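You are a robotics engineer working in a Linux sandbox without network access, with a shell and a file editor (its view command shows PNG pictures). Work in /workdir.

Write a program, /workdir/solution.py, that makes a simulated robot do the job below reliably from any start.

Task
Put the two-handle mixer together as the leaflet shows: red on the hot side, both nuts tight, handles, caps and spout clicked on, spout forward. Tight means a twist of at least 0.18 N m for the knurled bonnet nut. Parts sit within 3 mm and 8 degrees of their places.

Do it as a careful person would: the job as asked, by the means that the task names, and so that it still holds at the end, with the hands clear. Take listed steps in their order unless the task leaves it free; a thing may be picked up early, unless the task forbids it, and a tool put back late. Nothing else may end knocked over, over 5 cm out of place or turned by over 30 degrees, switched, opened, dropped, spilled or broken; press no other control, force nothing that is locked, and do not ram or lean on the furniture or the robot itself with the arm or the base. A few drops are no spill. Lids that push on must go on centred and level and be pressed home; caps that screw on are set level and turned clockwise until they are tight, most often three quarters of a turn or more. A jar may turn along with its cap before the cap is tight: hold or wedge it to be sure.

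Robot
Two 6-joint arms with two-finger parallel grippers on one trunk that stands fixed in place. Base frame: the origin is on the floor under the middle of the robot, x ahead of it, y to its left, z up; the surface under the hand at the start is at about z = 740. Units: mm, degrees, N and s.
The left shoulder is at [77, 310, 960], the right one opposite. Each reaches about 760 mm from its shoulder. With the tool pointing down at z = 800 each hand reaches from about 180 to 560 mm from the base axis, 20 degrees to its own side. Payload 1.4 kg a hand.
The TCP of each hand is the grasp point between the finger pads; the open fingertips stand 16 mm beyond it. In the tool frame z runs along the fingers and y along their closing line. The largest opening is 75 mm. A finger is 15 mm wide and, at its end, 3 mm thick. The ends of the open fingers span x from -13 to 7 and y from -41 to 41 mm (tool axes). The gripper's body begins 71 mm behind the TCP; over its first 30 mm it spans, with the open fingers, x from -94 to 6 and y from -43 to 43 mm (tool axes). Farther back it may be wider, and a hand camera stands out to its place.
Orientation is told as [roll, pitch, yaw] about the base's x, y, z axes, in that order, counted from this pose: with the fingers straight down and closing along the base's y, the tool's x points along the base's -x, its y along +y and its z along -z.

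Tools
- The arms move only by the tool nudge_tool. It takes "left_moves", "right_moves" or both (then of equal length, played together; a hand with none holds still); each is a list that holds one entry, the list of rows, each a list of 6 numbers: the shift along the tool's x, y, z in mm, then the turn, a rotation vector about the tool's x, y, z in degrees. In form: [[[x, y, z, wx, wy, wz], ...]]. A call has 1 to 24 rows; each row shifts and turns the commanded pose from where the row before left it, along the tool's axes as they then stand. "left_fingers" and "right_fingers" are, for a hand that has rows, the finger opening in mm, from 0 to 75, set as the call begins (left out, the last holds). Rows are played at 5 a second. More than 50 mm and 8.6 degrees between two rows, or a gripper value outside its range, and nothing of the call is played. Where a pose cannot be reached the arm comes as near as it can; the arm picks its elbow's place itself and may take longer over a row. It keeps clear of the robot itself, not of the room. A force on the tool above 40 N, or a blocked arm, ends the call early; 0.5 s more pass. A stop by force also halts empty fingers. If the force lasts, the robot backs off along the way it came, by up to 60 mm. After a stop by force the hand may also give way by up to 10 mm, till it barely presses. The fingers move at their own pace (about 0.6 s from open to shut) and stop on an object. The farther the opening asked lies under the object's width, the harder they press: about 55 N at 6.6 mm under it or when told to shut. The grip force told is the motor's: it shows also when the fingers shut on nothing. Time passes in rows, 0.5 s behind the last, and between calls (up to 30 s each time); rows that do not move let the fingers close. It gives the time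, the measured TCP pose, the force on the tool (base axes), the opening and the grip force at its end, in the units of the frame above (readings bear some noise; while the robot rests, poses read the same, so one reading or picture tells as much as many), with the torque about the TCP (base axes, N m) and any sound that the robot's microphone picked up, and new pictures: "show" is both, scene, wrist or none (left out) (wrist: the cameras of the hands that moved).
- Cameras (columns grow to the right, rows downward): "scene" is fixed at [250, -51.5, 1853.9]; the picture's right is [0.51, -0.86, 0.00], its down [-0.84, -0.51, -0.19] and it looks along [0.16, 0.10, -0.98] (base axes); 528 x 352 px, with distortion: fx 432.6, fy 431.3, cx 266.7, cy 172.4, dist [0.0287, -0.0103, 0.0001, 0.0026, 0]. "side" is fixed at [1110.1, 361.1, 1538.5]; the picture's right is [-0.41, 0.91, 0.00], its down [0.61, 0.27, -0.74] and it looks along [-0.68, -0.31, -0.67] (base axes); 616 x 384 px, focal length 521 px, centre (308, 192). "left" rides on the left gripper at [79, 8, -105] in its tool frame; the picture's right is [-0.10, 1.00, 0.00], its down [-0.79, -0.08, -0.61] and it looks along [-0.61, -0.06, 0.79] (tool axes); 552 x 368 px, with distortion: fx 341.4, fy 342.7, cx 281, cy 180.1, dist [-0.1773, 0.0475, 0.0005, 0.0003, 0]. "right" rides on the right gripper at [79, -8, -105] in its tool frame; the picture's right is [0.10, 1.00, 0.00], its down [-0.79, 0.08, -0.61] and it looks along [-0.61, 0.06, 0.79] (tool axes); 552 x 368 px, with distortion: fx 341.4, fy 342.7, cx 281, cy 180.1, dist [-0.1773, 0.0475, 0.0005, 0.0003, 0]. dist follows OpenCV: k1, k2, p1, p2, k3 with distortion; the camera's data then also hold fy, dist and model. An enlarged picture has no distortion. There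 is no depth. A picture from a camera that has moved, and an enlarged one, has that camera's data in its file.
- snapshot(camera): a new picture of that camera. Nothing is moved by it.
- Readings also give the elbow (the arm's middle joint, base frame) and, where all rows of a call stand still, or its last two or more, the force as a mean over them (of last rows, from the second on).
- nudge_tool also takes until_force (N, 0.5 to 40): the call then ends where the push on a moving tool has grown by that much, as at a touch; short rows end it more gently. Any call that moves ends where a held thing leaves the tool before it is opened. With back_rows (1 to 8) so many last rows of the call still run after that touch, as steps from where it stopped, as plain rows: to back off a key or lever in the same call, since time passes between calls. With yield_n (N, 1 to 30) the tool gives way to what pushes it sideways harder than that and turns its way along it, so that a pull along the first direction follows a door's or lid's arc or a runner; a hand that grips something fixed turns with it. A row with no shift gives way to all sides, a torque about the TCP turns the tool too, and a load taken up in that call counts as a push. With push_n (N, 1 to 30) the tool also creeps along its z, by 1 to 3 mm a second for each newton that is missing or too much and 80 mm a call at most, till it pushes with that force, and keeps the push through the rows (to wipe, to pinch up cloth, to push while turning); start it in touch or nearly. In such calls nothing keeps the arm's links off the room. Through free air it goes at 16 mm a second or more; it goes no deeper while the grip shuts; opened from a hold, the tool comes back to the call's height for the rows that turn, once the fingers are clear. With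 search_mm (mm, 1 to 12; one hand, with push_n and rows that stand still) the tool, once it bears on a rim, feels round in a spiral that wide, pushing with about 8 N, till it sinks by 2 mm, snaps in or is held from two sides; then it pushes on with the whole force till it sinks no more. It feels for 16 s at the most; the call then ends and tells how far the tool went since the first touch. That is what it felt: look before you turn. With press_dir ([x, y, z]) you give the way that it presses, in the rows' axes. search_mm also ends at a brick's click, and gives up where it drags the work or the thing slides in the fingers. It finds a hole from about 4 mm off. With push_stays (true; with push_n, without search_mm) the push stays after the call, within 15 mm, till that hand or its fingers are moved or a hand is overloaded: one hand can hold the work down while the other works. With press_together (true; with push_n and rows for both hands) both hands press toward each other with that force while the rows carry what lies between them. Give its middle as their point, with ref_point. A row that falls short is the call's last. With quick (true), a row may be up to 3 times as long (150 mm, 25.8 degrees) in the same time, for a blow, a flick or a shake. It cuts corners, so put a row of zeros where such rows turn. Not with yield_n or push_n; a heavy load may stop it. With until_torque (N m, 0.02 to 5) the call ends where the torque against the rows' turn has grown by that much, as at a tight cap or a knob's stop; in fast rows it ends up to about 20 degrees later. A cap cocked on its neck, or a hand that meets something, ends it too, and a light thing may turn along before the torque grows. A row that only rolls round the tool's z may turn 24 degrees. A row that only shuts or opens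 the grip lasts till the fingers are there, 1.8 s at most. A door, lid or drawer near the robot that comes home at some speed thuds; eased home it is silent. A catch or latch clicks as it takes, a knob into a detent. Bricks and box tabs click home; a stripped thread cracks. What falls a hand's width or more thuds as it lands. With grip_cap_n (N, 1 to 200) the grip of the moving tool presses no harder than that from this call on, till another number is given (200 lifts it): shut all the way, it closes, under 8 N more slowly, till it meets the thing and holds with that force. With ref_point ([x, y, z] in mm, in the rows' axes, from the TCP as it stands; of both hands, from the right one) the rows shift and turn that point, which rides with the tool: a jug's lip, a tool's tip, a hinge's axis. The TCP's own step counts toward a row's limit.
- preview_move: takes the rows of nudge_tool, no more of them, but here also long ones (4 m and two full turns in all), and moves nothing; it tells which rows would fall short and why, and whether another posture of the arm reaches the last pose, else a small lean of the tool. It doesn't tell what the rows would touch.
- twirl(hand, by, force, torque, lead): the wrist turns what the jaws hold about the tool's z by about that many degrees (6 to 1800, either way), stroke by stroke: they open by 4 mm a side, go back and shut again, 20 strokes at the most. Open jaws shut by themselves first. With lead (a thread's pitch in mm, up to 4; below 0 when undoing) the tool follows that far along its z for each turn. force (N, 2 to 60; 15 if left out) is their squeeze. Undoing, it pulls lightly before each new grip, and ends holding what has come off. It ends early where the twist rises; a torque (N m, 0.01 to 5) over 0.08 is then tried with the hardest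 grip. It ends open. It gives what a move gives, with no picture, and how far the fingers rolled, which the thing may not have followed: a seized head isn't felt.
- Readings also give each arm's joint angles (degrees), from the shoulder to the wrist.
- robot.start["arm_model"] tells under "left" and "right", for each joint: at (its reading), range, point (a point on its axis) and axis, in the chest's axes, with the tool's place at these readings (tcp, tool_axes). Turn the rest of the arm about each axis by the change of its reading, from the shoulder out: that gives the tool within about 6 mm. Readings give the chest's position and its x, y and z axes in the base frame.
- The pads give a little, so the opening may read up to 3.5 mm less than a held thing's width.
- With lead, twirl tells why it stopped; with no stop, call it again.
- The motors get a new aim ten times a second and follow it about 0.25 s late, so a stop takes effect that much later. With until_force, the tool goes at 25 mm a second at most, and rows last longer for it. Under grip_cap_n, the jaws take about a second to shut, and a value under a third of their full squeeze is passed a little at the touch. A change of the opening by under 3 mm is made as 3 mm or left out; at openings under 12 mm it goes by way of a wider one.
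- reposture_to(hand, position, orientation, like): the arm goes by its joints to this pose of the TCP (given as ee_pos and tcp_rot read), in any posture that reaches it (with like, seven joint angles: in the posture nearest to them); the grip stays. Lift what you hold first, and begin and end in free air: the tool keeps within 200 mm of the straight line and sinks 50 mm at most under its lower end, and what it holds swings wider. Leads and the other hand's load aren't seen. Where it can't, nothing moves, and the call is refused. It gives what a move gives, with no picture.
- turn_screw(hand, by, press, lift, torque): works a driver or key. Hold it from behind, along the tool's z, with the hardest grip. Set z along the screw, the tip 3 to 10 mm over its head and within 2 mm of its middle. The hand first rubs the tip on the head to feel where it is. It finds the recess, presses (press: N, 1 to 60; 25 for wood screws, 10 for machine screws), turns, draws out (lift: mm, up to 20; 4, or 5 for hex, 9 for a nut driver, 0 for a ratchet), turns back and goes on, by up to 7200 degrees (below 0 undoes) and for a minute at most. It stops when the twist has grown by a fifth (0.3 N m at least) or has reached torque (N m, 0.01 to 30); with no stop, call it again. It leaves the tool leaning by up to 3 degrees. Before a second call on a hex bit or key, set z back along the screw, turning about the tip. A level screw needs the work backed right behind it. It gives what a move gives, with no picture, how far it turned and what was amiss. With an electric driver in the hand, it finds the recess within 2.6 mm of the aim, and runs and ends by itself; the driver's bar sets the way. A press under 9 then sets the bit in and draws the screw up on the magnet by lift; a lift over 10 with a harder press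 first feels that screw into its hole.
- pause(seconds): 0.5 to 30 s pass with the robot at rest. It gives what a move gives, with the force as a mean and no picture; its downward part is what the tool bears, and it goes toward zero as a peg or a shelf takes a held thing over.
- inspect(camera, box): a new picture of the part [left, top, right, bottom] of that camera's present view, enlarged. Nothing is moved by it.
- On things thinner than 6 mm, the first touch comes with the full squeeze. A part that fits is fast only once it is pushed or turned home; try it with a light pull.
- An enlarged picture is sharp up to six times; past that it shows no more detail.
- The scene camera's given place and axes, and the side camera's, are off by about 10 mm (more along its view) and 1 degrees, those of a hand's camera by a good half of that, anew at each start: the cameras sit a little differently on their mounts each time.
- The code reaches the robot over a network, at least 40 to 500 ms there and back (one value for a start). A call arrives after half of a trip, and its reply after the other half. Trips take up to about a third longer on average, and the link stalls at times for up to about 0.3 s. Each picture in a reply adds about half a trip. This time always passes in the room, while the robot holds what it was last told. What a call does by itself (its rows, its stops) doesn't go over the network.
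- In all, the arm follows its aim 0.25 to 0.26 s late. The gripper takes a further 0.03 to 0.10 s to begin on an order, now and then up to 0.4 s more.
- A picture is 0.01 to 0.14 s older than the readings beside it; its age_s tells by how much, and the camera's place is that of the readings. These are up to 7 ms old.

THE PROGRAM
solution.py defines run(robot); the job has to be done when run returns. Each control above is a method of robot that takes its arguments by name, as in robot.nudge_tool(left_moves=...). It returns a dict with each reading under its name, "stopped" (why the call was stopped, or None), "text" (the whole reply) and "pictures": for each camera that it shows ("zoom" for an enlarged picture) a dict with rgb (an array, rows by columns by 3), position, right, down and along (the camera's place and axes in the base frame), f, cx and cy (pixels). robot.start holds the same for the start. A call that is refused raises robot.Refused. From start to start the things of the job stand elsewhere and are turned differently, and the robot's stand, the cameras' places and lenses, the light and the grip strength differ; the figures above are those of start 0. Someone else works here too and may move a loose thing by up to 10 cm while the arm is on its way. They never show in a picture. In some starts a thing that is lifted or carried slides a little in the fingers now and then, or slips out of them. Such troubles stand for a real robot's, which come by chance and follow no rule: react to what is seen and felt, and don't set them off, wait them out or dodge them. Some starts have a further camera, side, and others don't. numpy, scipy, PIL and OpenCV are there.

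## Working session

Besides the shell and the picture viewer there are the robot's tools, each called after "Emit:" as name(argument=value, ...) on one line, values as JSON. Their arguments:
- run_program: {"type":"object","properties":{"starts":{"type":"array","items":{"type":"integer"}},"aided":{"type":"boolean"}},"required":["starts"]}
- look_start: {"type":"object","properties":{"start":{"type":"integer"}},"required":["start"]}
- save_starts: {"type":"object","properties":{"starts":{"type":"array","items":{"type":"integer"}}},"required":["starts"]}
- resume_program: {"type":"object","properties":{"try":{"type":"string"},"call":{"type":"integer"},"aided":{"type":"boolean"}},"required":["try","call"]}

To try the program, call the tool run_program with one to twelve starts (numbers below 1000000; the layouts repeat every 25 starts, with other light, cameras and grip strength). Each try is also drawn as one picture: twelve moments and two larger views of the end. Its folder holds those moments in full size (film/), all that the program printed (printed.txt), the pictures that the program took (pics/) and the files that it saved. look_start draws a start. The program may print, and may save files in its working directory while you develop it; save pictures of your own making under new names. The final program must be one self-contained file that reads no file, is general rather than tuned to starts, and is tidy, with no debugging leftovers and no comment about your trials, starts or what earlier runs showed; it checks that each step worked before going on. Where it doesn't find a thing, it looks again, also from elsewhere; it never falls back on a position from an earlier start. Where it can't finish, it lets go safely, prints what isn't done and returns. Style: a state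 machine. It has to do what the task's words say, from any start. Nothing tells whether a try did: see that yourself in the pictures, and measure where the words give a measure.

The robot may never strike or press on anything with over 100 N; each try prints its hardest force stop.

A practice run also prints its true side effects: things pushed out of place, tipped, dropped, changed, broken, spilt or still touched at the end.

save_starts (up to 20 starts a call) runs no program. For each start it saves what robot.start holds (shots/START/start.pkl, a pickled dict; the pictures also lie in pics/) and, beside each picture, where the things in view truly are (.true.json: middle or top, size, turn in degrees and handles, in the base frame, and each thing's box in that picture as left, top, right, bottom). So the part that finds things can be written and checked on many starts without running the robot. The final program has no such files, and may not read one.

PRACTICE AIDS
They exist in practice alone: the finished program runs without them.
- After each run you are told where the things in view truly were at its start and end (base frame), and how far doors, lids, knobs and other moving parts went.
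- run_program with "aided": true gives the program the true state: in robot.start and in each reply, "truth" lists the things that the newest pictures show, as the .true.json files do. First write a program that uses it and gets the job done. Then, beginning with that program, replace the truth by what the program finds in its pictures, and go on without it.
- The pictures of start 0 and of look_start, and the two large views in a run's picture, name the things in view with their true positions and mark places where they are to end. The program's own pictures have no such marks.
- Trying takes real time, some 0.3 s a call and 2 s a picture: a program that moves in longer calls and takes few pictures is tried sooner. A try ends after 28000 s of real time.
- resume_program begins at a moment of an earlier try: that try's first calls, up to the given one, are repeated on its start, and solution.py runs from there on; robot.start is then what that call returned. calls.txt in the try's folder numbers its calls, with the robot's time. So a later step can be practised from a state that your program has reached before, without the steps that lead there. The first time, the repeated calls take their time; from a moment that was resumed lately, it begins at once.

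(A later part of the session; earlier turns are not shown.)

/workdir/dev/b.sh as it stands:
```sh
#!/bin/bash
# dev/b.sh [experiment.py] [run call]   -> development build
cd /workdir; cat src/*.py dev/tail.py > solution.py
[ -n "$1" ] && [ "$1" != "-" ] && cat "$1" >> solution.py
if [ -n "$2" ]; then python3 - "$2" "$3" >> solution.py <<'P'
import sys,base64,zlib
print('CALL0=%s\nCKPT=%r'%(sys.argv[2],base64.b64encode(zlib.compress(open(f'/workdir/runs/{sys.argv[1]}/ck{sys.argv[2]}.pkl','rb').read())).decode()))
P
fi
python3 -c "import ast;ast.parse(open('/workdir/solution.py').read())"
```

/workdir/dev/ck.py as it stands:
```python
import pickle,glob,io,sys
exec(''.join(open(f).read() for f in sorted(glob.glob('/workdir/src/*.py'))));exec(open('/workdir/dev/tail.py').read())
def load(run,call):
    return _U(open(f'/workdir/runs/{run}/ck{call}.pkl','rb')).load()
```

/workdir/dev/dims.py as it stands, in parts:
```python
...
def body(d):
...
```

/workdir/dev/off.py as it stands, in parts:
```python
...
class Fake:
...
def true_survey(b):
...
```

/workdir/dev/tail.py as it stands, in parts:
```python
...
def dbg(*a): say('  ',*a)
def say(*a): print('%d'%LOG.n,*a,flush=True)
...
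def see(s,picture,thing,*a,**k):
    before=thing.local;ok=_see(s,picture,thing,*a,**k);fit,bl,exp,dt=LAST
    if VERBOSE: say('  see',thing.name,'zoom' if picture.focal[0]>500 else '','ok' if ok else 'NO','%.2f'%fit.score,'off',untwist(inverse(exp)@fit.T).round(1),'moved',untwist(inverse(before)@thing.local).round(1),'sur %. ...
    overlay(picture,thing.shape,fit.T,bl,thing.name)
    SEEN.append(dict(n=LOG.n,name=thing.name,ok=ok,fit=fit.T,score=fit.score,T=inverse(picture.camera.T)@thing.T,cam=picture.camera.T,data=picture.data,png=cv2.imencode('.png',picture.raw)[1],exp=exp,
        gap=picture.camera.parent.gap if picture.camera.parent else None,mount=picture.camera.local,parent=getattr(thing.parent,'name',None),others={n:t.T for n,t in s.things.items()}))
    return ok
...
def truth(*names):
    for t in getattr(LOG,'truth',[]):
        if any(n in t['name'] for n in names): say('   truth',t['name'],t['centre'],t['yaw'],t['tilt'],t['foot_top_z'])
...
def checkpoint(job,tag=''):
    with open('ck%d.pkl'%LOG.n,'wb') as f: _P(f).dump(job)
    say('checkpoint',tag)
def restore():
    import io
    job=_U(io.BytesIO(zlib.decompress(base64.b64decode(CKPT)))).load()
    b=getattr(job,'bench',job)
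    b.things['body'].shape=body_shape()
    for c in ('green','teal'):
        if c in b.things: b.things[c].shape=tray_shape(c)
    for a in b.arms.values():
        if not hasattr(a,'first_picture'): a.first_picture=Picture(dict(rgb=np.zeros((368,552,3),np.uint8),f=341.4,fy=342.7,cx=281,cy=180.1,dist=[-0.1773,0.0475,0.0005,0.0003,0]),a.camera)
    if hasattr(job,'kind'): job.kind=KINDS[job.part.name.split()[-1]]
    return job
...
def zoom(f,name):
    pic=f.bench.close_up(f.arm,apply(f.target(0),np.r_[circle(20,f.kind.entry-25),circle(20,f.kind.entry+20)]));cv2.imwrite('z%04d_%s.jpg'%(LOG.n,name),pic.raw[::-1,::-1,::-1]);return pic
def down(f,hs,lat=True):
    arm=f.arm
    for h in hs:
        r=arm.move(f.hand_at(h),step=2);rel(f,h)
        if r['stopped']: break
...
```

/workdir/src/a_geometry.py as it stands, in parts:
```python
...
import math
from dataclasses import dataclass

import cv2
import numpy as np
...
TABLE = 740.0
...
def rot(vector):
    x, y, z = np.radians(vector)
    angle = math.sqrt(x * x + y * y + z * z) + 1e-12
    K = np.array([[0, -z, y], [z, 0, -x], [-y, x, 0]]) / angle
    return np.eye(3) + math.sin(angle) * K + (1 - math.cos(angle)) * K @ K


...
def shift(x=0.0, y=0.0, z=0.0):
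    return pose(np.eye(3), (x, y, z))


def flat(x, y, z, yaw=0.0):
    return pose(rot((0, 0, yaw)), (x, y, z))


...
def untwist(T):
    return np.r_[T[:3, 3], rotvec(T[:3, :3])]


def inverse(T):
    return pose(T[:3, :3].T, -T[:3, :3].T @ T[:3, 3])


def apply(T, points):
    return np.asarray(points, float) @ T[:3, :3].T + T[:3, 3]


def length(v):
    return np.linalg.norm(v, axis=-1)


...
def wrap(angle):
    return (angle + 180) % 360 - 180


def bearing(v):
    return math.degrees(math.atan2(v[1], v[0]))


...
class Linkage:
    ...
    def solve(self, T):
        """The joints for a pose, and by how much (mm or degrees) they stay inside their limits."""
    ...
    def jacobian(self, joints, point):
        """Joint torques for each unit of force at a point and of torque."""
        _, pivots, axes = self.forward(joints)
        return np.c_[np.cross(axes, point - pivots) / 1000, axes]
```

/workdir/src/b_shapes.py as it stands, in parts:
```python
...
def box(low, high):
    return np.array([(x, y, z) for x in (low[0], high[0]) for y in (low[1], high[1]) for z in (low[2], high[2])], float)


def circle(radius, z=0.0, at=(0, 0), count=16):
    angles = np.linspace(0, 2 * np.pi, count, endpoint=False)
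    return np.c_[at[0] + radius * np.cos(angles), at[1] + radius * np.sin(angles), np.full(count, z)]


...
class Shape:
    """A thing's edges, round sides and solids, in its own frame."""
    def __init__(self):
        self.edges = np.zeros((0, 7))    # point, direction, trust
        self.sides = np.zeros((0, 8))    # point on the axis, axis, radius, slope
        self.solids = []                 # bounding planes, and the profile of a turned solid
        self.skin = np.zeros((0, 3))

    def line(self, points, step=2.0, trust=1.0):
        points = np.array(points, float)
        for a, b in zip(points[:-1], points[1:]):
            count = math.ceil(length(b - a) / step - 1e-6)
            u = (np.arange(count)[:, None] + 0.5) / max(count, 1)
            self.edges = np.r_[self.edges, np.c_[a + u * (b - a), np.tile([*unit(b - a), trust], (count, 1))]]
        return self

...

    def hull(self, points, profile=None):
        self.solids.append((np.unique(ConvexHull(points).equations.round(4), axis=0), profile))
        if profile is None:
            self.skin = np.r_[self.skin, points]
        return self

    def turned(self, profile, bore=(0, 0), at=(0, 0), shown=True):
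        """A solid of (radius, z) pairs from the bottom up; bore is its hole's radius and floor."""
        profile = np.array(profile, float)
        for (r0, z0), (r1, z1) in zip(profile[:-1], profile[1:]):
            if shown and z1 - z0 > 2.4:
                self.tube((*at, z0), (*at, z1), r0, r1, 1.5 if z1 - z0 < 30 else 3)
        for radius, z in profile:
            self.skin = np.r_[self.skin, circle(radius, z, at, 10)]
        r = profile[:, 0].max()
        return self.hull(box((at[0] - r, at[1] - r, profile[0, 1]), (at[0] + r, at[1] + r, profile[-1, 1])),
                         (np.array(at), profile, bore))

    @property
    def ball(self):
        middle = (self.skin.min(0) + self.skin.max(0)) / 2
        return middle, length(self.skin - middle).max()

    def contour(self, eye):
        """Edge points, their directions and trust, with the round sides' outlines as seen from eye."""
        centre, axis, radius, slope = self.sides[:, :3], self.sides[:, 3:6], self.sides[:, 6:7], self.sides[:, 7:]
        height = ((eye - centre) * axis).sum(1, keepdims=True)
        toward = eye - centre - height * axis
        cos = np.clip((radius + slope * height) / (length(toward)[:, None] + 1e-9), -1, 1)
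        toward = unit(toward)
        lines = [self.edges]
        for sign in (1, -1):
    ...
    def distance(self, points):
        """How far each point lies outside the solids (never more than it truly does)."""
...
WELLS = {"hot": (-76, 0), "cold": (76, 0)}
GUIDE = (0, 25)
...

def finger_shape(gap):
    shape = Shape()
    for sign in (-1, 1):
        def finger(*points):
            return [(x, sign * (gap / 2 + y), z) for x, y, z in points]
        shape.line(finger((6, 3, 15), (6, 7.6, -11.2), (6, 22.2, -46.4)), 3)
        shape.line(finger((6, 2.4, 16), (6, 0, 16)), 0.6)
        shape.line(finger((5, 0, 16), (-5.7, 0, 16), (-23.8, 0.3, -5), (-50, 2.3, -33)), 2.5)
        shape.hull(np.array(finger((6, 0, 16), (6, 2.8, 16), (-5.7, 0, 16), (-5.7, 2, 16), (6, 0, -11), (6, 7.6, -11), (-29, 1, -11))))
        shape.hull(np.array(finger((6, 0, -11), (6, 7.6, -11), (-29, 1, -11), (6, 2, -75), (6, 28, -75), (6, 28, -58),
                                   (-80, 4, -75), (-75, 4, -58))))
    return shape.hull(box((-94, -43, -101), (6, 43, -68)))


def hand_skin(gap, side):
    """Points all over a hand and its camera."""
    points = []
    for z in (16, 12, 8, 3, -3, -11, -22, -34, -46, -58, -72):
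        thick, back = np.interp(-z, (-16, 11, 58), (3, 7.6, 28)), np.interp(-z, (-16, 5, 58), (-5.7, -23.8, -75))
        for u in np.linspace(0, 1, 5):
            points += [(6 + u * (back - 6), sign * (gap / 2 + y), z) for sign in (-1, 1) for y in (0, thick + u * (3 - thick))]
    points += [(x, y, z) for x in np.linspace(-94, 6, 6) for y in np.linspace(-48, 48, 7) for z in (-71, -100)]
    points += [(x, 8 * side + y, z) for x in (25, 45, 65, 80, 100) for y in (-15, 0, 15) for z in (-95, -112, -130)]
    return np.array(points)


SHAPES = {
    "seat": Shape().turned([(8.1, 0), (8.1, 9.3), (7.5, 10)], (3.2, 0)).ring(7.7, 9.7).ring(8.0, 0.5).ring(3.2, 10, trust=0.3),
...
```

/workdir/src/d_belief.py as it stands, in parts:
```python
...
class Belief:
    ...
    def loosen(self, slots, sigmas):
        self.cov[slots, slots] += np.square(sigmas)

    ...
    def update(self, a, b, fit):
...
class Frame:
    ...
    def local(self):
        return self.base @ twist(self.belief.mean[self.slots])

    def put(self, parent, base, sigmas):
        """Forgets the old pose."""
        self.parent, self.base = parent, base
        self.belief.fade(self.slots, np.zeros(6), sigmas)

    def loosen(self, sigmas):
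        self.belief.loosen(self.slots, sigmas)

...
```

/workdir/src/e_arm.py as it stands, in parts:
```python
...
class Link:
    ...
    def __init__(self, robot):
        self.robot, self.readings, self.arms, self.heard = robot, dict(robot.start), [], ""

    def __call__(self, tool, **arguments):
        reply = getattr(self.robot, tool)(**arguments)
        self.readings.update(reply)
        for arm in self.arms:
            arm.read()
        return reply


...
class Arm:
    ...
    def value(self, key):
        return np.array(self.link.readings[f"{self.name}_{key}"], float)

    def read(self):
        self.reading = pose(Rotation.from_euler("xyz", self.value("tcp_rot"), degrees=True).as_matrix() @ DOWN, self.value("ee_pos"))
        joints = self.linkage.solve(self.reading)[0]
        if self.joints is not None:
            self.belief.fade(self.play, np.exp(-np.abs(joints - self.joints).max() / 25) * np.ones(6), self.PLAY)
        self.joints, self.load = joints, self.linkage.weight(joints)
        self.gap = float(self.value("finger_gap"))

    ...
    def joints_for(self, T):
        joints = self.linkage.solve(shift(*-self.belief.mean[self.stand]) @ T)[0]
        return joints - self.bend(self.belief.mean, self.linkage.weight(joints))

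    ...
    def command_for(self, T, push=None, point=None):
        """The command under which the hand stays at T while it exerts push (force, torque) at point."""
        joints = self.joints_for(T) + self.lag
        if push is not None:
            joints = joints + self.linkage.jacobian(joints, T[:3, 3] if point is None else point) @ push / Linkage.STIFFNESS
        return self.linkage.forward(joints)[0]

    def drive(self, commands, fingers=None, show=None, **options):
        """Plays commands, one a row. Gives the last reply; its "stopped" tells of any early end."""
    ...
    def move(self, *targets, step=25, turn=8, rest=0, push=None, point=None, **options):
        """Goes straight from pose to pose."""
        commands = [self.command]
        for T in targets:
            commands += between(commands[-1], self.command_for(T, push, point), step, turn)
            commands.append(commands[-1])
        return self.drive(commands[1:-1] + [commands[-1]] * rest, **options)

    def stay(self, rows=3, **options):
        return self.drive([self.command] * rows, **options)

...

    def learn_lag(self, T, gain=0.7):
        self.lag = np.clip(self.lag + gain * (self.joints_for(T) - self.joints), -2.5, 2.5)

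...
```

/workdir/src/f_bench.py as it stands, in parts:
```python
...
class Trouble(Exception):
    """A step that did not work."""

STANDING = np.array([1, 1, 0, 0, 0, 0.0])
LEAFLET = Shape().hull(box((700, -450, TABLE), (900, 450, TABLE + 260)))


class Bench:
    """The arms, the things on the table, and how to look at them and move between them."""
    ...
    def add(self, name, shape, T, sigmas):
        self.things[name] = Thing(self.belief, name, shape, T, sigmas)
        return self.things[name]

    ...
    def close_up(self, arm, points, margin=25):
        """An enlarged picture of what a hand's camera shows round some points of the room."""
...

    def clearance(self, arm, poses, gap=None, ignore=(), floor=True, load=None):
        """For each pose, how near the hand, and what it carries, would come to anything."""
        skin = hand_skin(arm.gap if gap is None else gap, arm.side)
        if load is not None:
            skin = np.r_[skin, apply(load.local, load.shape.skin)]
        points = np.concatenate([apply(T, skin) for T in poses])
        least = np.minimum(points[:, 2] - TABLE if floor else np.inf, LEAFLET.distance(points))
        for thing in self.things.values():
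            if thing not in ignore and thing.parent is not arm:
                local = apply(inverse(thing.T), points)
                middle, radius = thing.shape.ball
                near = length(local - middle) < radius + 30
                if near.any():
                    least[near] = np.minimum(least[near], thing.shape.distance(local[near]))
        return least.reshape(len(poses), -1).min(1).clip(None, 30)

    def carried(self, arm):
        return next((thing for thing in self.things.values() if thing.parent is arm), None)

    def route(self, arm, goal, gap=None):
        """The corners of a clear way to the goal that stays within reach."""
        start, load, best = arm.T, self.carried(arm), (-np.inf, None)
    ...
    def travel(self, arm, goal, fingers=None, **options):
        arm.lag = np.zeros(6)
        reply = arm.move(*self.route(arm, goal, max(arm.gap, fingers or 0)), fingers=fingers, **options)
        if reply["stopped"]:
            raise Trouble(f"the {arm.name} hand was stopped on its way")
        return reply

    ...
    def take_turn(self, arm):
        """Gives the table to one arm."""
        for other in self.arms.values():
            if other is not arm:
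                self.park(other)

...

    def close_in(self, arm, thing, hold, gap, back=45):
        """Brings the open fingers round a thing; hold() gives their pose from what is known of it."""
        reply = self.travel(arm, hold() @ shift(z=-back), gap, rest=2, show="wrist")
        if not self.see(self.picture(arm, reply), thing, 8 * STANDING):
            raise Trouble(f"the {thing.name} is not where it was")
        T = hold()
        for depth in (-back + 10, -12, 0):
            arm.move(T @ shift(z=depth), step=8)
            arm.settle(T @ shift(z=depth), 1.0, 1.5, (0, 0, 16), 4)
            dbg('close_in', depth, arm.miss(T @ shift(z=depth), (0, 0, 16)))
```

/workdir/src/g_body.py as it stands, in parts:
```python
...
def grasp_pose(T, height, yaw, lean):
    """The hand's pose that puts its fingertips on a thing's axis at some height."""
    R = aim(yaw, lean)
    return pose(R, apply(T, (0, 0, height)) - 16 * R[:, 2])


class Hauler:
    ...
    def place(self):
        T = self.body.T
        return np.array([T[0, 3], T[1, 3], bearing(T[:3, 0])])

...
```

View /workdir/tmp/a.png

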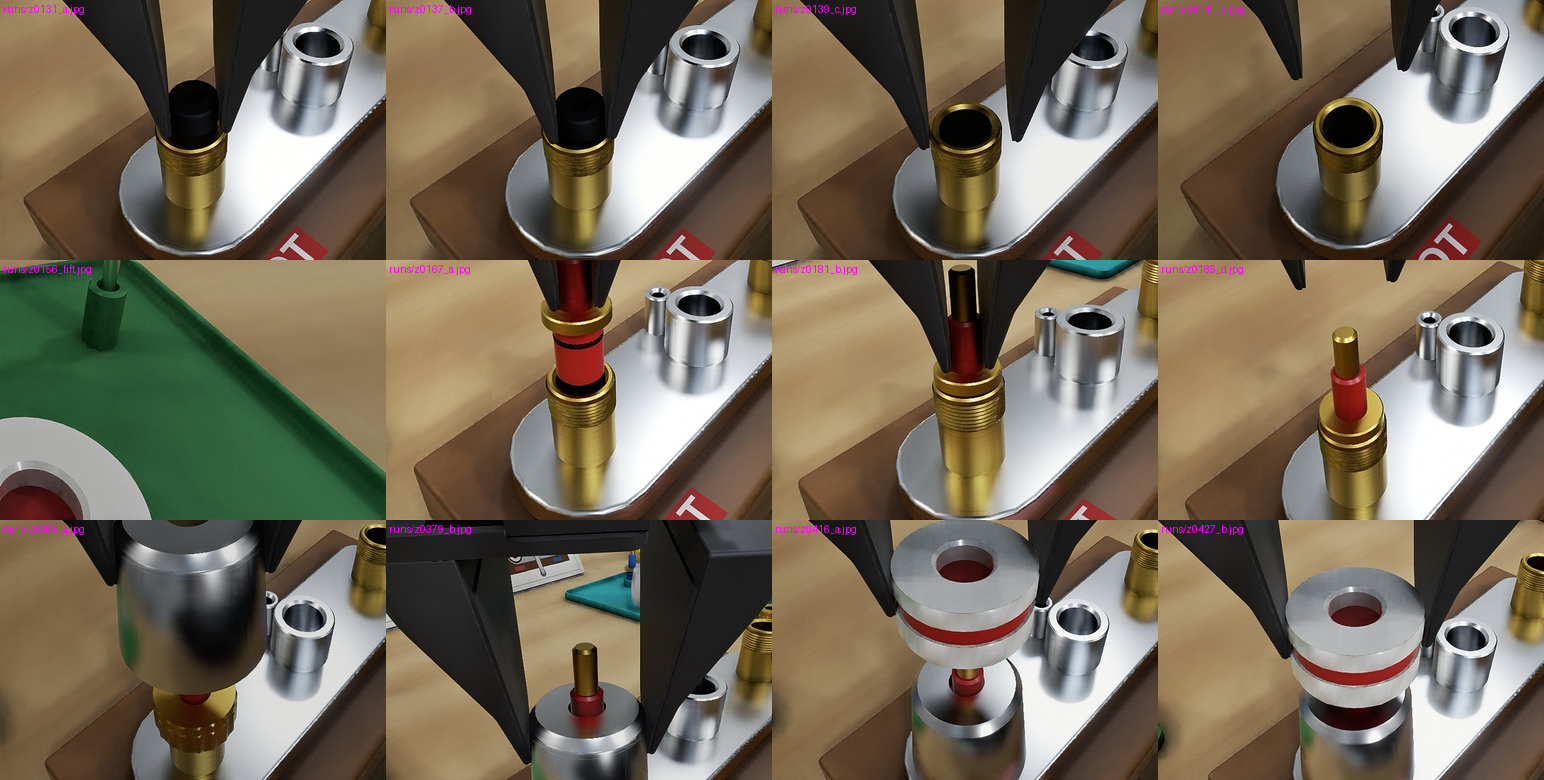

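```bash
cd /workdir; cp -r src tmp/src_old; python3 - <<'P'
import re
p='src/b_shapes.py';s=open(p).read()
s=s.replace('''        self.solids = []                 # bounding planes, and the profile of a turned solid
        self.skin = np.zeros((0, 3))
''','''        self.solids = []                 # bounding planes, and the profile of a turned solid
        self.faces = []                  # the triangles of the other solids
''')
s=s.replace('''    def hull(self, points, profile=None):
        self.solids.append((np.unique(ConvexHull(points).equations.round(4), axis=0), profile))
        if profile is None:
            self.skin = np.r_[self.skin, points]
        return self
''','''    def hull(self, points, profile=None, pad=0.0):
        hull = ConvexHull(points)
        self.solids.append((np.unique(hull.equations.round(4), axis=0) - (0, 0, 0, pad), profile))
        if profile is None:
            self.faces += list(points[hull.simplices])
        return self
''')
s=s.replace('''        for radius, z in profile:
            self.skin = np.r_[self.skin, circle(radius, z, at, 10)]
''','')
s=s.replace('''    @property
    def ball(self):
''','''    @cached_property
    def skin(self):
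        """Points all over the solids, about 4 mm apart."""
        points = []
        for a, b, c in self.faces:
            u = np.linspace(0, 1, math.ceil(max(length(b - a), length(c - a), length(c - b)) / 3) + 1)
            u, v = (each[np.add.outer(u, u) < 1.001][:, None] for each in np.meshgrid(u, u))
            points.append(a + u * (b - a) + v * (c - a))
        if points:
            points = np.concatenate(points)
            points = [points[np.unique((points / 5).round(), axis=0, return_index=True)[1]]]
        for at, outer, (bore, _) in (profile for _, profile in self.solids if profile):
            outer = np.r_[outer, [(bore, outer[-1, 1])]]
            for a, b in zip(outer[:-1], outer[1:]):
                for radius, z in np.linspace(a, b, math.ceil(length(b - a) / 4), endpoint=False):
                    points.append(circle(radius, z, at, math.ceil(radius * 1.6)))
        return np.concatenate(points)

    @cached_property
    def ball(self):
''')
a=s.index('def hand_skin');b=s.index('SHAPES = {')
s=s[:a]+'''@cache
def hand_shape(gap, side):
    """The room that a hand and its camera need."""
    shape = Shape()
    for sign in (-1, 1):
        for pad, points in zip((0, 2), FINGER):
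            shape.hull((np.array(points) + (0, gap / 2, 0)) * (1, sign, 1), pad=pad)
    shape.hull(box((-94, -43, -101), (6, 43, -68)), pad=6).hull(box((-94, -45, -200), (20, 45, -101)), pad=6)
    return shape.hull(box((20, 8 * side - 15, -130), (100, 8 * side + 15, -95)), pad=6)


'''+s[b:]
a=s.index('def finger_shape');b=s.index('@cache\ndef hand_shape')
s=s[:a]+'''FINGER = ([(6, 0, 16), (6, 2.8, 16), (-5.7, 0, 16), (-5.7, 2, 16), (6, 0, -11), (6, 7.6, -11), (-29, 1, -11)],
          [(6, 0, -11), (6, 7.6, -11), (-29, 1, -11), (6, 2, -75), (6, 28, -75), (6, 28, -58), (-80, 4, -75), (-75, 4, -58)])


def finger_shape(gap):
    """The fingers as their own camera sees them."""
    shape = Shape()
    for sign in (-1, 1):
        def finger(*points):
            return (np.array(points) + (0, gap / 2, 0)) * (1, sign, 1)
        shape.line(finger((6, 3, 15), (6, 7.6, -11.2), (6, 22.2, -46.4)), 3)
        shape.line(finger((6, 2.4, 16), (6, 0, 16)), 0.6)
        shape.line(finger((5, 0, 16), (-5.7, 0, 16), (-23.8, 0.3, -5), (-50, 2.3, -33)), 2.5)
        shape.hull(finger(*FINGER[0])).hull(finger(*FINGER[1]))
    return shape.hull(box((-94, -43, -101), (6, 43, -68)))


'''+s[b:]
open(p,'w').write(s)
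p='src/a_geometry.py';s=open(p).read()
s=s.replace('from dataclasses import dataclass\n','from dataclasses import dataclass\nfrom functools import cache, cached_property\n')
open(p,'w').write(s)

p='src/f_bench.py';s=open(p).read()
a=s.index('    def clearance');b=s.index('    def carried')
s=s[:a]+'''    def clearance(self, arm, poses, gap=None, ignore=(), floor=True, load=None):
        """For each pose, how near the hand, and what it carries, would come to anything (30 at most)."""
        hand = hand_shape(round(arm.gap if gap is None else gap), arm.side)
        corners = np.concatenate(hand.faces)
        if load is not None:
            corners = np.r_[corners, apply(load.local, load.shape.skin[::3])]
        low, high = corners.min(0) - 30, corners.max(0) + 30
        points = np.concatenate([thing.skin for thing in self.things.values() if thing not in ignore and thing.parent is not arm])
        least = []
        for T in poses:
            near, placed = apply(inverse(T), points), apply(T, corners)
            near = near[((near > low) & (near < high)).all(1)]
            gaps = [hand.distance(near), LEAFLET.distance(placed), placed[:, 2] - TABLE if floor else [], [30]]
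            if load is not None:
                near = apply(inverse(load.local), near)
                middle, radius = load.shape.ball
                gaps.append(load.shape.distance(near[length(near - middle) < radius + 30]))
            least.append(np.concatenate(gaps).min())
        return np.array(least)

'''+s[b:]
open(p,'w').write(s)
p='src/d_belief.py';s=open(p).read()
s=s.rstrip('\n')+'''

    @property
    def skin(self):
        return apply(self.T, self.shape.skin)
'''
open(p,'w').write(s)
P
cat > tmp/t.py <<'P'
exec(open('/workdir/dev/off.py').read())
b=Bench(Fake(0));true_survey(b)
t=time.time();print({n:len(x.shape.skin) for n,x in b.things.items()},time.time()-t)
a=b.arms['left'];T=grasp_pose(b.things['hot handle'].T,10,-9,10)
for k in range(2):
    t=time.time();print(b.clearance(a,[T,T@shift(z=-12),T@shift(z=-30)],65,(b.things['hot handle'],),False),time.time()-t)
t=time.time();print(b.clearance(a,[T]*50,65,(b.things['hot handle'],),False)[0],time.time()-t)
P
python3 tmp/t.py
```

```text
{'body': 5013, 'hot seat': 73, 'hot cartridge': 271, 'green': 1209, 'hot bell': 587, 'cold seat': 73, 'cold cartridge': 271, 'teal': 1277, 'cold bell': 587, 'rod': 167, 'hot nut': 219, 'hot handle': 564, 'hot cap': 129, 'cold nut': 219, 'cold handle': 564, 'cold cap': 129, 'spout': 740} 0.3719007968902588
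[ 1.   4.6 10.3] 0.007281780242919922
[ 1.   4.6 10.3] 0.005407571792602539
0.9786730890832587 0.08417773246765137
```

```bash
cd /workdir; python3 - <<'P'
p='src/e_arm.py';s=open(p).read()
s=s.replace('''        self.robot, self.readings, self.arms, self.heard = robot, dict(robot.start), [], ""
''','''        self.robot, self.readings, self.arms, self.heard = robot, dict(robot.start), [], ""
''')
s=s.replace('''        self.readings.update(reply)
''','''        self.readings.update(reply)
        self.heard += f" {reply['heard']}" if reply.get("heard") else ""
''')
a=s.index('    def learn_lag')
s=s[:a]+'''    def trim(self, T, point, gain):
        """Works off a small sideways miss with the wrist, which sticks less than the big joints."""
        levers = 1000 * self.linkage.jacobian(self.joints, apply(self.reading, point))[3:5, :2]
        self.lag[3:5] -= gain * np.degrees(np.linalg.solve(levers.T, self.miss(T, point)[:2])).clip(-0.8, 0.8)

    def settle(self, T, point, across=0.5, upright=1.5, tries=8):
        """Works against the joints' friction till a point of the hand is where the pose T puts it."""
        for count in range(tries + 1):
            miss = self.miss(T, point)
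            if length(miss[:2]) < across and abs(miss[2]) < upright or count == tries:
                dbg('settle', count, miss.round(1), self.lag.round(1))
                return miss
            if length(miss[:2]) < 3 and abs(miss[2]) < upright:
                self.trim(T, point, 0.9)
            else:
                self.lag = np.clip(self.lag + 0.7 * (self.joints_for(T) - self.joints), -2.5, 2.5)
            self.move(T, step=3, rest=1)
'''
open(p,'w').write(s)

p='src/f_bench.py';s=open(p).read()
a=s.index('\n    def close_in')
s=s[:a]+'''    def close_in(self, arm, thing, hold, gap, back=45):
        """Brings the open fingers round a thing; hold() gives their pose from what is known of it."""
        reply = self.travel(arm, hold() @ shift(z=-back), gap, rest=2, show="wrist")
        if not self.see(self.picture(arm, reply), thing, 8 * STANDING):
            raise Trouble(f"the {thing.name} is not where it was")
        for depth in (-back + 10, -12, 0):
            T = hold() @ shift(z=depth)
            if arm.move(T, step=6, rest=1)["stopped"] or length(arm.settle(T, TIP, 1.3, 1.5, 4)) > 6:
                raise Trouble(f"the fingers do not get round the {thing.name}")
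'''
s=s.replace("STANDING = np.array([1, 1, 0, 0, 0, 0.0])\n","STANDING = np.array([1, 1, 0, 0, 0, 0.0])\nTIP = np.array([0, 0, 16.0])\n")
open(p,'w').write(s)
P
cat > src/h_parts.py <<'P'


# ---------------------------------------------------------------- taking parts and putting them in


@dataclass
class Kind:
    tip: float          # how high up the part the fingertips hold it
    width: float        # its width there
    squeeze: float
    lean: float         # the lean of the hand that suits it
    lift: float         # the rise that frees it from its holder
    entry: float        # its foot's height over the table where it meets its partner,
    rest: float         # where the hand can lower it to,
    home: float         # and where it is in place
    partner: str = ""   # the part that it goes onto, if not the body
    fastening: str = ""


KINDS = {
    "seat": Kind(5, 16.2, 8, 5, 15, 86, 81, 52),
    "cartridge": Kind(32, 11.4, 200, 25, 30, 86, 62, 62),
    "nut": Kind(6, 32.4, 55, 0, 15, 124, 83, 78.5, "cartridge", "screw"),
    "bell": Kind(30, 45, 30, 15, 15, 124, 52, 52, "cartridge"),
    "handle": Kind(12, 43.4, 200, 10, 15, 124, 109, 108, "cartridge", "press"),
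    "cap": Kind(10, 22, 200, 5, 15, 139, 133, 132, "handle", "press"),
    "spout": Kind(42, 16.6, 200, 25, 40, 76.5, 54, 53, "", "press"),
    "rod": Kind(88, 13, 30, 25, 40, 74, 52, 52),
}
SLIDING = np.array([0.3, 5, 5, 8, 1, 1])    # how a part can slide between the pads
PROBES = [(0, 0), (0, 0), (0, 1.3), (0, -1.3), (1.2, 0), (-1.2, 0), (0, 2.6), (0, -2.6)]


class Fitter:
    """One part on its way from the table into the mixer."""

    def __init__(self, bench, name):
        self.bench, self.part, self.body = bench, bench.things[name], bench.things["body"]
        side = name.split()[0]
        self.kind = KINDS[name.split()[-1]]
        self.site = WELLS.get(side, GUIDE if name == "rod" else (0, 0))
        self.partner = bench.things[f"{side} {self.kind.partner}"] if self.kind.partner else None
        self.arm, self.turn = None, 0.0

    def target(self, height, turn=0.0):
        """The part's pose on the axis that it goes onto."""
        if self.partner:
            return self.partner.T @ flat(0, 0, height - KINDS[self.kind.partner].home, turn)
        return self.body.T @ flat(*self.site, height, turn)

    def hand_at(self, height, aside=(0, 0)):
        return self.target(height, self.turn) @ shift(*aside) @ inverse(self.part.local)

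    @property
    def height(self):
        return (inverse(self.target(0)) @ self.part.T)[2, 3]

    @property
    def held(self):
        return self.kind.width - 4.5 < self.arm.gap < self.kind.width + 2.5

    # taking it

    def best_turn(self, arm, grip):
        """What it is worth, and how the part is best turned, to put it in when held by grip."""
        kind, best = self.kind, (-np.inf, 0.0)
        around = [thing for thing in self.bench.things.values() if thing is self.part or thing is self.body
                  or thing.parent is self.body and length(thing.local[:2, 3] - self.site) < 10]
        options = []
        for turn in [0.0] if self.part.name == "spout" else np.arange(-180, 180, 10.0):
            holds = [self.target(height, turn) @ grip for height in (kind.entry + 15, kind.rest)]
            askew = abs(wrap(bearing(holds[0][:3, 1]) - 90 - arm.facing(holds[0][:3, 3])))
            room = min(arm.room(T) for T in holds) if askew < 100 else 0
            if room > 8:
                options.append((0.2 * min(room, 30) - 0.05 * askew, turn, holds))
        for worth, turn, holds in sorted(options, key=lambda option: -option[0]):
            if worth > best[0]:
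                clear = self.bench.clearance(arm, holds, kind.width + 8, around).min()
                best = max(best, (worth + 2 * min(clear - 8, 0), turn))
        return best

    def choose_grasp(self):
        """The hand, its yaw and lean, and the opening that suit both the taking and the putting in."""
        bench, kind, T = self.bench, self.kind, self.part.T
        options, best = [], (-np.inf,)
        for arm in bench.arms.values():
            facing = arm.facing(T[:3, 3])
            for lean in range(0, 51, 5):
                placing = None
                for yaw in [bearing(T[:3, 1])] if self.part.name == "spout" else facing + np.arange(-90, 91, 15):
                    hold = grasp_pose(T, kind.tip, yaw, lean)
                    room = min(arm.room(each) for each in (hold, shift(z=kind.lift) @ hold, hold @ shift(z=-45)))
                    if room > 8:
                        placing = placing or self.best_turn(arm, inverse(T) @ hold)
                        worth = placing[0] + 0.2 * min(room, 25) - 0.25 * abs(lean - kind.lean) - 0.05 * abs(wrap(yaw - facing))
                        options += [(worth + 0.25 * spare, arm, yaw, lean, min(kind.width + spare, 75)) for spare in (22, 14, 8)]
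        for worth, arm, yaw, lean, gap in sorted(options, key=lambda option: -option[0]):
            if worth > best[0]:
                hold = grasp_pose(T, kind.tip, yaw, lean)
                clear = bench.clearance(arm, [hold @ shift(z=-back) for back in (0, 12, 30)], gap, (self.part,), False).min()
                if worth + 2 * min(clear - 7, 0) > best[0]:
                    best = worth + 2 * min(clear - 7, 0), arm, yaw, lean, gap, clear
        if len(best) == 1:
            raise Trouble(f"the {self.part.name} is out of reach")
        dbg('grasp', self.part.name, best[1].name, round(best[2]), best[3:])
        return best[1:5]

    def fetch(self):
        bench, part, kind = self.bench, self.part, self.kind
        arm, yaw, lean, gap = self.choose_grasp()
        self.arm = arm
        bench.take_turn(arm)
        bench.close_in(arm, part, lambda: grasp_pose(part.T, kind.tip, yaw, lean), gap)
        arm.stay(7, fingers=0, grip_cap_n=kind.squeeze)
        dbg('shut', arm.gap, arm.value('gripper_force'))
        if not self.held:
            raise Trouble(f"the fingers missed the {part.name}")
        ahead, _, up = arm.miss(grasp_pose(part.T, kind.tip, yaw, lean), TIP) @ rot((0, 0, yaw))
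        part.put(arm, inverse(shift(y=ahead, z=up) @ grasp_pose(np.eye(4), kind.tip, 90, lean)), [0.2, 1.2, 1.2, 3, 0.5, 0.5])
        start = arm.T
        for rise in np.linspace(0, kind.lift, 4)[1:]:
            arm.move(shift(z=rise) @ start, step=4)
            arm.trim(shift(z=rise) @ start, part.local[:3, 3], 0.5)
            dbg('lift', rise, arm.miss(shift(z=rise) @ start, part.local[:3, 3]), arm.value('contact_force'))

    # putting it in

    def look(self, reply=None):
        """Learns from a close picture how the part lies in the fingers and where it has to go."""
        bench, arm, part = self.bench, self.arm, self.part
        if reply and not bench.see(bench.picture(arm, reply), self.body, 8 * STANDING):
            raise Trouble("the body is not where it was")
        site = apply(self.target(0), np.r_[circle(18, self.kind.entry - 25), circle(18, self.kind.entry)])
        picture = bench.close_up(arm, np.r_[part.skin, site])
        bench.see(picture, self.body)
        if self.partner:
            bench.see(picture, self.partner)
        return bench.see(picture, part, SLIDING, 0.22)

    def offer(self):
        """Carries the part to just above its place."""
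        self.turn = self.best_turn(self.arm, inverse(self.part.local))[1]
        self.look(self.bench.travel(self.arm, self.hand_at(self.kind.entry + 15), rest=2, show="wrist"))

    def lower(self, aside):
        """Lets the part down till it rests on something."""
        arm, kind, height = self.arm, self.kind, self.height
        while height > self.height - 9 and height > kind.rest - 14:
            height -= 6 if kind.rest + 6 < self.height < kind.entry - 6 else 3
            stopped = arm.move(self.hand_at(height, aside), step=3)["stopped"]
            dbg('lower %.1f' % height, (inverse(self.target(0, self.turn)) @ self.part.T)[:3, 3].round(1), arm.value('contact_force'))
            if stopped or not self.held:
                raise Trouble(f"the {self.part.name} was stopped or lost on its way in")
            if self.height > height + 6:
                continue
            arm.trim(self.hand_at(self.height, aside), self.part.local[:3, 3], 0.4)

    def insert(self):
        arm, kind, above = self.arm, self.kind, self.kind.entry + 4
        self.bench.link.heard = ""
        for count, aside in enumerate(PROBES):
            arm.move(self.hand_at(above, aside), step=4, rest=1)
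            if count < 2:
                self.look()
                arm.move(self.hand_at(above, aside), step=4, rest=1)
            arm.settle(self.hand_at(above, aside), self.part.local[:3, 3], 0.45)
            lag = arm.lag.copy()
            self.lower(aside)
            if self.height < kind.rest + min(3, 0.6 * (kind.entry - kind.rest)):
                return
            above, arm.lag = self.height + 6, lag
        raise Trouble(f"the {self.part.name} does not go in")

    def press(self, point):
        """Pushes straight down, harder and harder, till something clicks."""
        arm, link = self.arm, self.bench.link
        T, arm.lag = arm.T, np.zeros(6)
        for force in range(8, 42, 3):
            if "snap" in link.heard or "click" in link.heard:
                break
            stopped = arm.move(T, push=np.array([0, 0, -force, 0, 0, 0]), point=point, step=4, rest=1)["stopped"]
            dbg('press', force, arm.miss(T, TIP), arm.value('contact_force'))
            if stopped:
                break
        arm.move(T, step=6)
        return "snap" in link.heard or "click" in link.heard

    def screw(self):
        """Runs the nut down in half turns of the upright hand, and pulls it tight."""
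        arm, kind = self.arm, self.kind
        facing, turned, free = arm.facing(self.target(0)[:3, 3]), 0.0, []

        def hand(yaw, low=0.0):
            return grasp_pose(self.target(max(kind.rest - turned * 1.5 / 360, kind.home) - low), kind.tip, yaw, 0)

        def arc(first, last, low=0.0):
            return [arm.command_for(hand(yaw, low)) for yaw in np.linspace(first, last, int(abs(last - first) / 8.2) + 2)[1:]]

        def yaw_now():
            return facing + wrap(bearing(arm.T[:3, 1]) - 90 - facing)

        self.open_hand(52, 0)
        while turned < 2000:
            arm.move(hand(yaw_now()), step=6)
            arm.drive(arc(yaw_now(), facing + 88))
            arm.settle(hand(facing + 88), TIP, 1.0, 1.5, 4)
            arm.stay(5, fingers=0, grip_cap_n=kind.squeeze)
            if not self.held:
                raise Trouble(f"the fingers missed the {self.part.name}")
            first = yaw_now()
            arm.move(hand(first, 3))
            stopped = arm.drive(arc(facing + 88, facing - 80, 3), until_torque=0.2)["stopped"]
            twist_read, tight = arm.value("wrist_torque")[2], False
            dbg('stroke', round(first - yaw_now()), twist_read, arm.miss(hand(yaw_now()), TIP), arm.gap)
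            if stopped and free:
                yaw = yaw_now()
                for extra in np.arange(4, 25, 2.0):
                    arm.move(hand(yaw - extra, 2), rest=1)
                    dbg('extra', extra, round(yaw - yaw_now(), 1), arm.value("wrist_torque")[2])
                    tight = arm.value("wrist_torque")[2] - np.median(free) > 0.28
                    if tight or yaw_now() < facing - 100:
                        break
            elif not stopped:
                free.append(twist_read)
            turned += first - yaw_now()
            arm.move(hand(yaw_now()))
            arm.stay(3, fingers=52)
            if tight:
                dbg('tight', turned)
                return True
        return False

    def open_hand(self, gap, rise):
        arm = self.arm
        if self.part.parent is arm:
            arm.move(arm.T, step=4)
            arm.stay(4, fingers=gap)
            self.part.put(self.body, inverse(self.body.T) @ self.target(self.kind.home), [0.3, 0.3, 0.3, 0.5, 0.5, 0.5])
        if rise:
            return arm.move(arm.T @ shift(z=-10), shift(z=rise) @ arm.T @ shift(z=-10), step=8, rest=2, show="wrist")

    def inspect(self, reply):
        """Looks at the part in its place; gives how far it is from home, or None if it is not there."""
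        bench, arm, part = self.bench, self.arm, self.part
        bench.see(bench.picture(arm, reply), self.body, 8 * STANDING)
        picture = bench.close_up(arm, part.skin, 45)
        bench.see(picture, self.body)
        part.loosen([0.2, 0.2, 3, 1, 1, 4])
        if not bench.see(picture, part, [2, 2, 8, 5, 5, 10]):
            return None
        return untwist(inverse(self.body.T @ flat(*self.site, self.kind.home)) @ part.T)
P
python3 - <<'P'
p='/workdir/dev/tail.py';s=open(p).read()
s=s.replace("    for a in b.arms.values():\n        if not hasattr","    b.link.heard=''\n    for a in b.arms.values():\n        if not hasattr")
s=s[:s.index('def down(f')]+'''def fit(b,name):
    f=Fitter(b,name);f.fetch();f.offer();checkpoint(f,'offer '+name);return finish(f)
def finish(f):
    b=f.bench;name=f.part.name
    f.insert();zoom(f,'in')
    if f.kind.fastening=='press': say('PRESS',f.press(f.part.T[:3,3]))
    if f.kind.fastening=='screw': say('SCREW',f.screw())
    r=f.open_hand(f.kind.width+14,40)
    say('INSPECT',name,f.inspect(r));truth(name.split()[-1]);checkpoint(b,'done '+name)
'''
open(p,'w').write(s)
P
cat > dev/x10.py <<'P'
def main(R):
    b=restore();body=b.things['body']
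    for n in ('cartridge','nut','bell','handle'): b.things['hot '+n].put(body,flat(-76,0,KINDS[n].home),[.3]*6)
    for n in ('hot cap','cold seat','cold cartridge','cold nut'): fit(b,n)
P
dev/b.sh dev/x10.py 026_start0 441
```

```text
(no output)
```

Emit:
resume_program(try="026_start0", call=441, aided=true)

```text
start 0: the program crashed; ended at 884 s after 187 calls; force stops 0; side effects: fc cartridge cold is still touched; picture: runs/027_start0/film.png
truly, at the start (base frame, mm): faucet body middle [537.0, -52.0, 783.0], turned -128.0 degrees; rubber seat middle [442.0, 146.0, 749.0], turned -10.0 degrees; hot cartridge middle [600.0, 230.0, 775.0], turned -90.0 degrees; cover bell middle [525.0, 290.0, 768.0], turned -90.0 degrees; rubber seat middle [445.0, -380.0, 749.0], turned -90.0 degrees; cold cartridge middle [600.0, -315.0, 775.0], turned -90.0 degrees; cover bell middle [525.0, -260.0, 768.0], turned -90.0 degrees; drain lift rod middle [600.0, 160.0, 794.0], turned -90.0 degrees; knurled bonnet nut middle [441.0, 205.0, 752.0], turned 18.0 degrees; red banded handle middle [529.0, 220.0, 759.0], turned 28.0 degrees; hot index cap middle [459.0, 366.0, 748.0], turned 37.0 degrees; knurled bonnet nut middle [383.0, -313.0, 748.0], turned 151.0 degrees; blue banded handle middle [525.0, -340.0, 759.0], turned -90.0 degrees; cold index cap middle [465.0, -280.0, 752.0], turned 140.0 degrees; faucet spout middle [564.0, -385.0, 801.0], turned -90.0 degrees; faucet fittings tray middle [525.0, -320.0, 754.0], turned -90.0 degrees
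truly, at the end (base frame, mm): faucet body middle [300.0, -6.0, 783.0], turned -90.0 degrees; hot cartridge middle [300.0, 70.0, 833.0], turned -122.0 degrees; cover bell middle [300.0, 69.0, 816.0], turned -128.0 degrees; rubber seat middle [300.0, -83.0, 797.0], turned 8.0 degrees; cold cartridge middle [300.0, -81.0, 836.0], turned -48.0 degrees; cover bell middle [525.0, -260.0, 768.0], turned -90.0 degrees; drain lift rod middle [606.0, 161.0, 794.0], turned -91.0 degrees; red banded handle middle [300.0, 70.0, 864.0], turned 0.0 degrees; hot index cap middle [300.0, 70.0, 881.0], turned -42.0 degrees; knurled bonnet nut middle [383.0, -313.0, 748.0], turned 151.0 degrees; blue banded handle middle [525.0, -340.0, 759.0], turned -90.0 degrees; cold index cap middle [465.0, -280.0, 752.0], turned 140.0 degrees; faucet spout middle [564.0, -385.0, 801.0], turned -90.0 degrees; faucet fittings tray middle [525.0, -320.0, 754.0], turned -90.0 degrees; faucet tray middle [529.0, 229.0, 754.0], turned -89.0 degrees
 ] [3.  4.3 0.9]
564    lower 65.2 [-0.2  1.2 73. ] [0.6 1.6 5.2]
565    lower 59.2 [-0.   1.  72.4] [1.2 2.  8.4]
567    settle 1 [-0.1 -0.3 -1.2] [-0.1 -0.8  2.1 -1.2  1.  -0. ]
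568    lower 71.2 [ 0.   0.8 74.5] [1.  0.4 0.9]
569    lower 65.2 [ 0.4  1.  72.6] [1.  1.6 4. ]
570    lower 59.2 [ 0.5  0.8 71.8] [-1.7  0.6  8.7]
579    settle 8 [0.8 0.6 1.4] [-0.2 -0.5  1.8  1.   0.4  0.3]
580    lower 73.1 [-0.5  0.3 76.9] [0.9 1.7 0.7]
581    lower 67.1 [-1.  -0.  72.1] [1.6 1.4 1. ]
582    lower 61.1 [ 0.3  0.1 70.9] [2.2 2.3 5.5]
588    settle 5 [-0.3  0.   0. ] [-0.2 -0.5  1.8  0.8  1.2  0.3]
589    lower 70.9 [ 0.8 -0.  73.8] [-0.2  2.6  1.5]
590    lower 64.9 [ 0.  -0.2 71.3] [2. 2. 6.]
591    lower 58.9 [ 0.5 -0.1 70.8] [1.4 2.  8.3]
600    settle 8 [-0.2 -0.7  0.8] [-0.3 -0.5  1.5  0.6 -0.4 -0. ]
601    lower 71.6 [-0.7 -0.2 74.4] [ 1.8  3.3 -0.6]
602    lower 65.6 [-1.8 -0.4 70.5] [ 0.1 -0.6  1.3]
603    lower 59.6 [-1.2 -0.6 69.9] [-0.5  0.8  7.6]
612    settle 8 [-1.5 -1.4 -1.8] [-0.1 -0.8  1.7 -2.9  1.   0. ]
613    lower 68.1 [ 0.2  0.2 71.5] [-0.6  0.3  3.7]
614    lower 62.1 [ 0.4  0.4 70.6] [-1.5  1.7  6.7]
615    lower 56.1 [-0.   0.3 69.6] [-2.4 -0.9  9.9]
624    settle 8 [1.3 1.2 1.7] [-0.1 -0.8  1.4  0.9  0.5  0.1]
625    lower 71.3 [ 0.1 -0.7 76.2] [2.8 1.2 1.4]
626    lower 65.3 [-1.  -0.8 70.8] [1.4 0.4 0.8]
627    lower 59.3 [-0.1 -0.8 66.5] [2.6 3.8 2.2]
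628    lower 56.3 [-0.9 -0.9 65.6] [0.4 0.3 2.9]
calls 628 real 383 s
Traceback (most recent call last):
  File "solution.py", line 1417, in run
    try: (globals().get('main') or _run)(LOG)
         ~~~~~~~~~~~~~~~~~~~~~~~~~~~~~~~^^^^^
  File "solution.py", line 1438, in main
    for n in ('hot cap','cold seat','cold cartridge','cold nut'): fit(b,n)
                                                                  ~~~^^^^^
  File "solution.py", line 1427, in fit
    f=Fitter(b,name);f.fetch();f.offer();checkpoint(f,'offer '+name);return finish(f)
                                                                            ~~~~~~^^^
  File "solution.py", line 1430, in finish
    f.insert();zoom(f,'in')
    ~~~~~~~~^^
  File "solution.py", line 1245, in insert
    raise Trouble(f"the {self.part.name} does not go in")
<run_path>.Trouble: the cold cartridge does not go in
```

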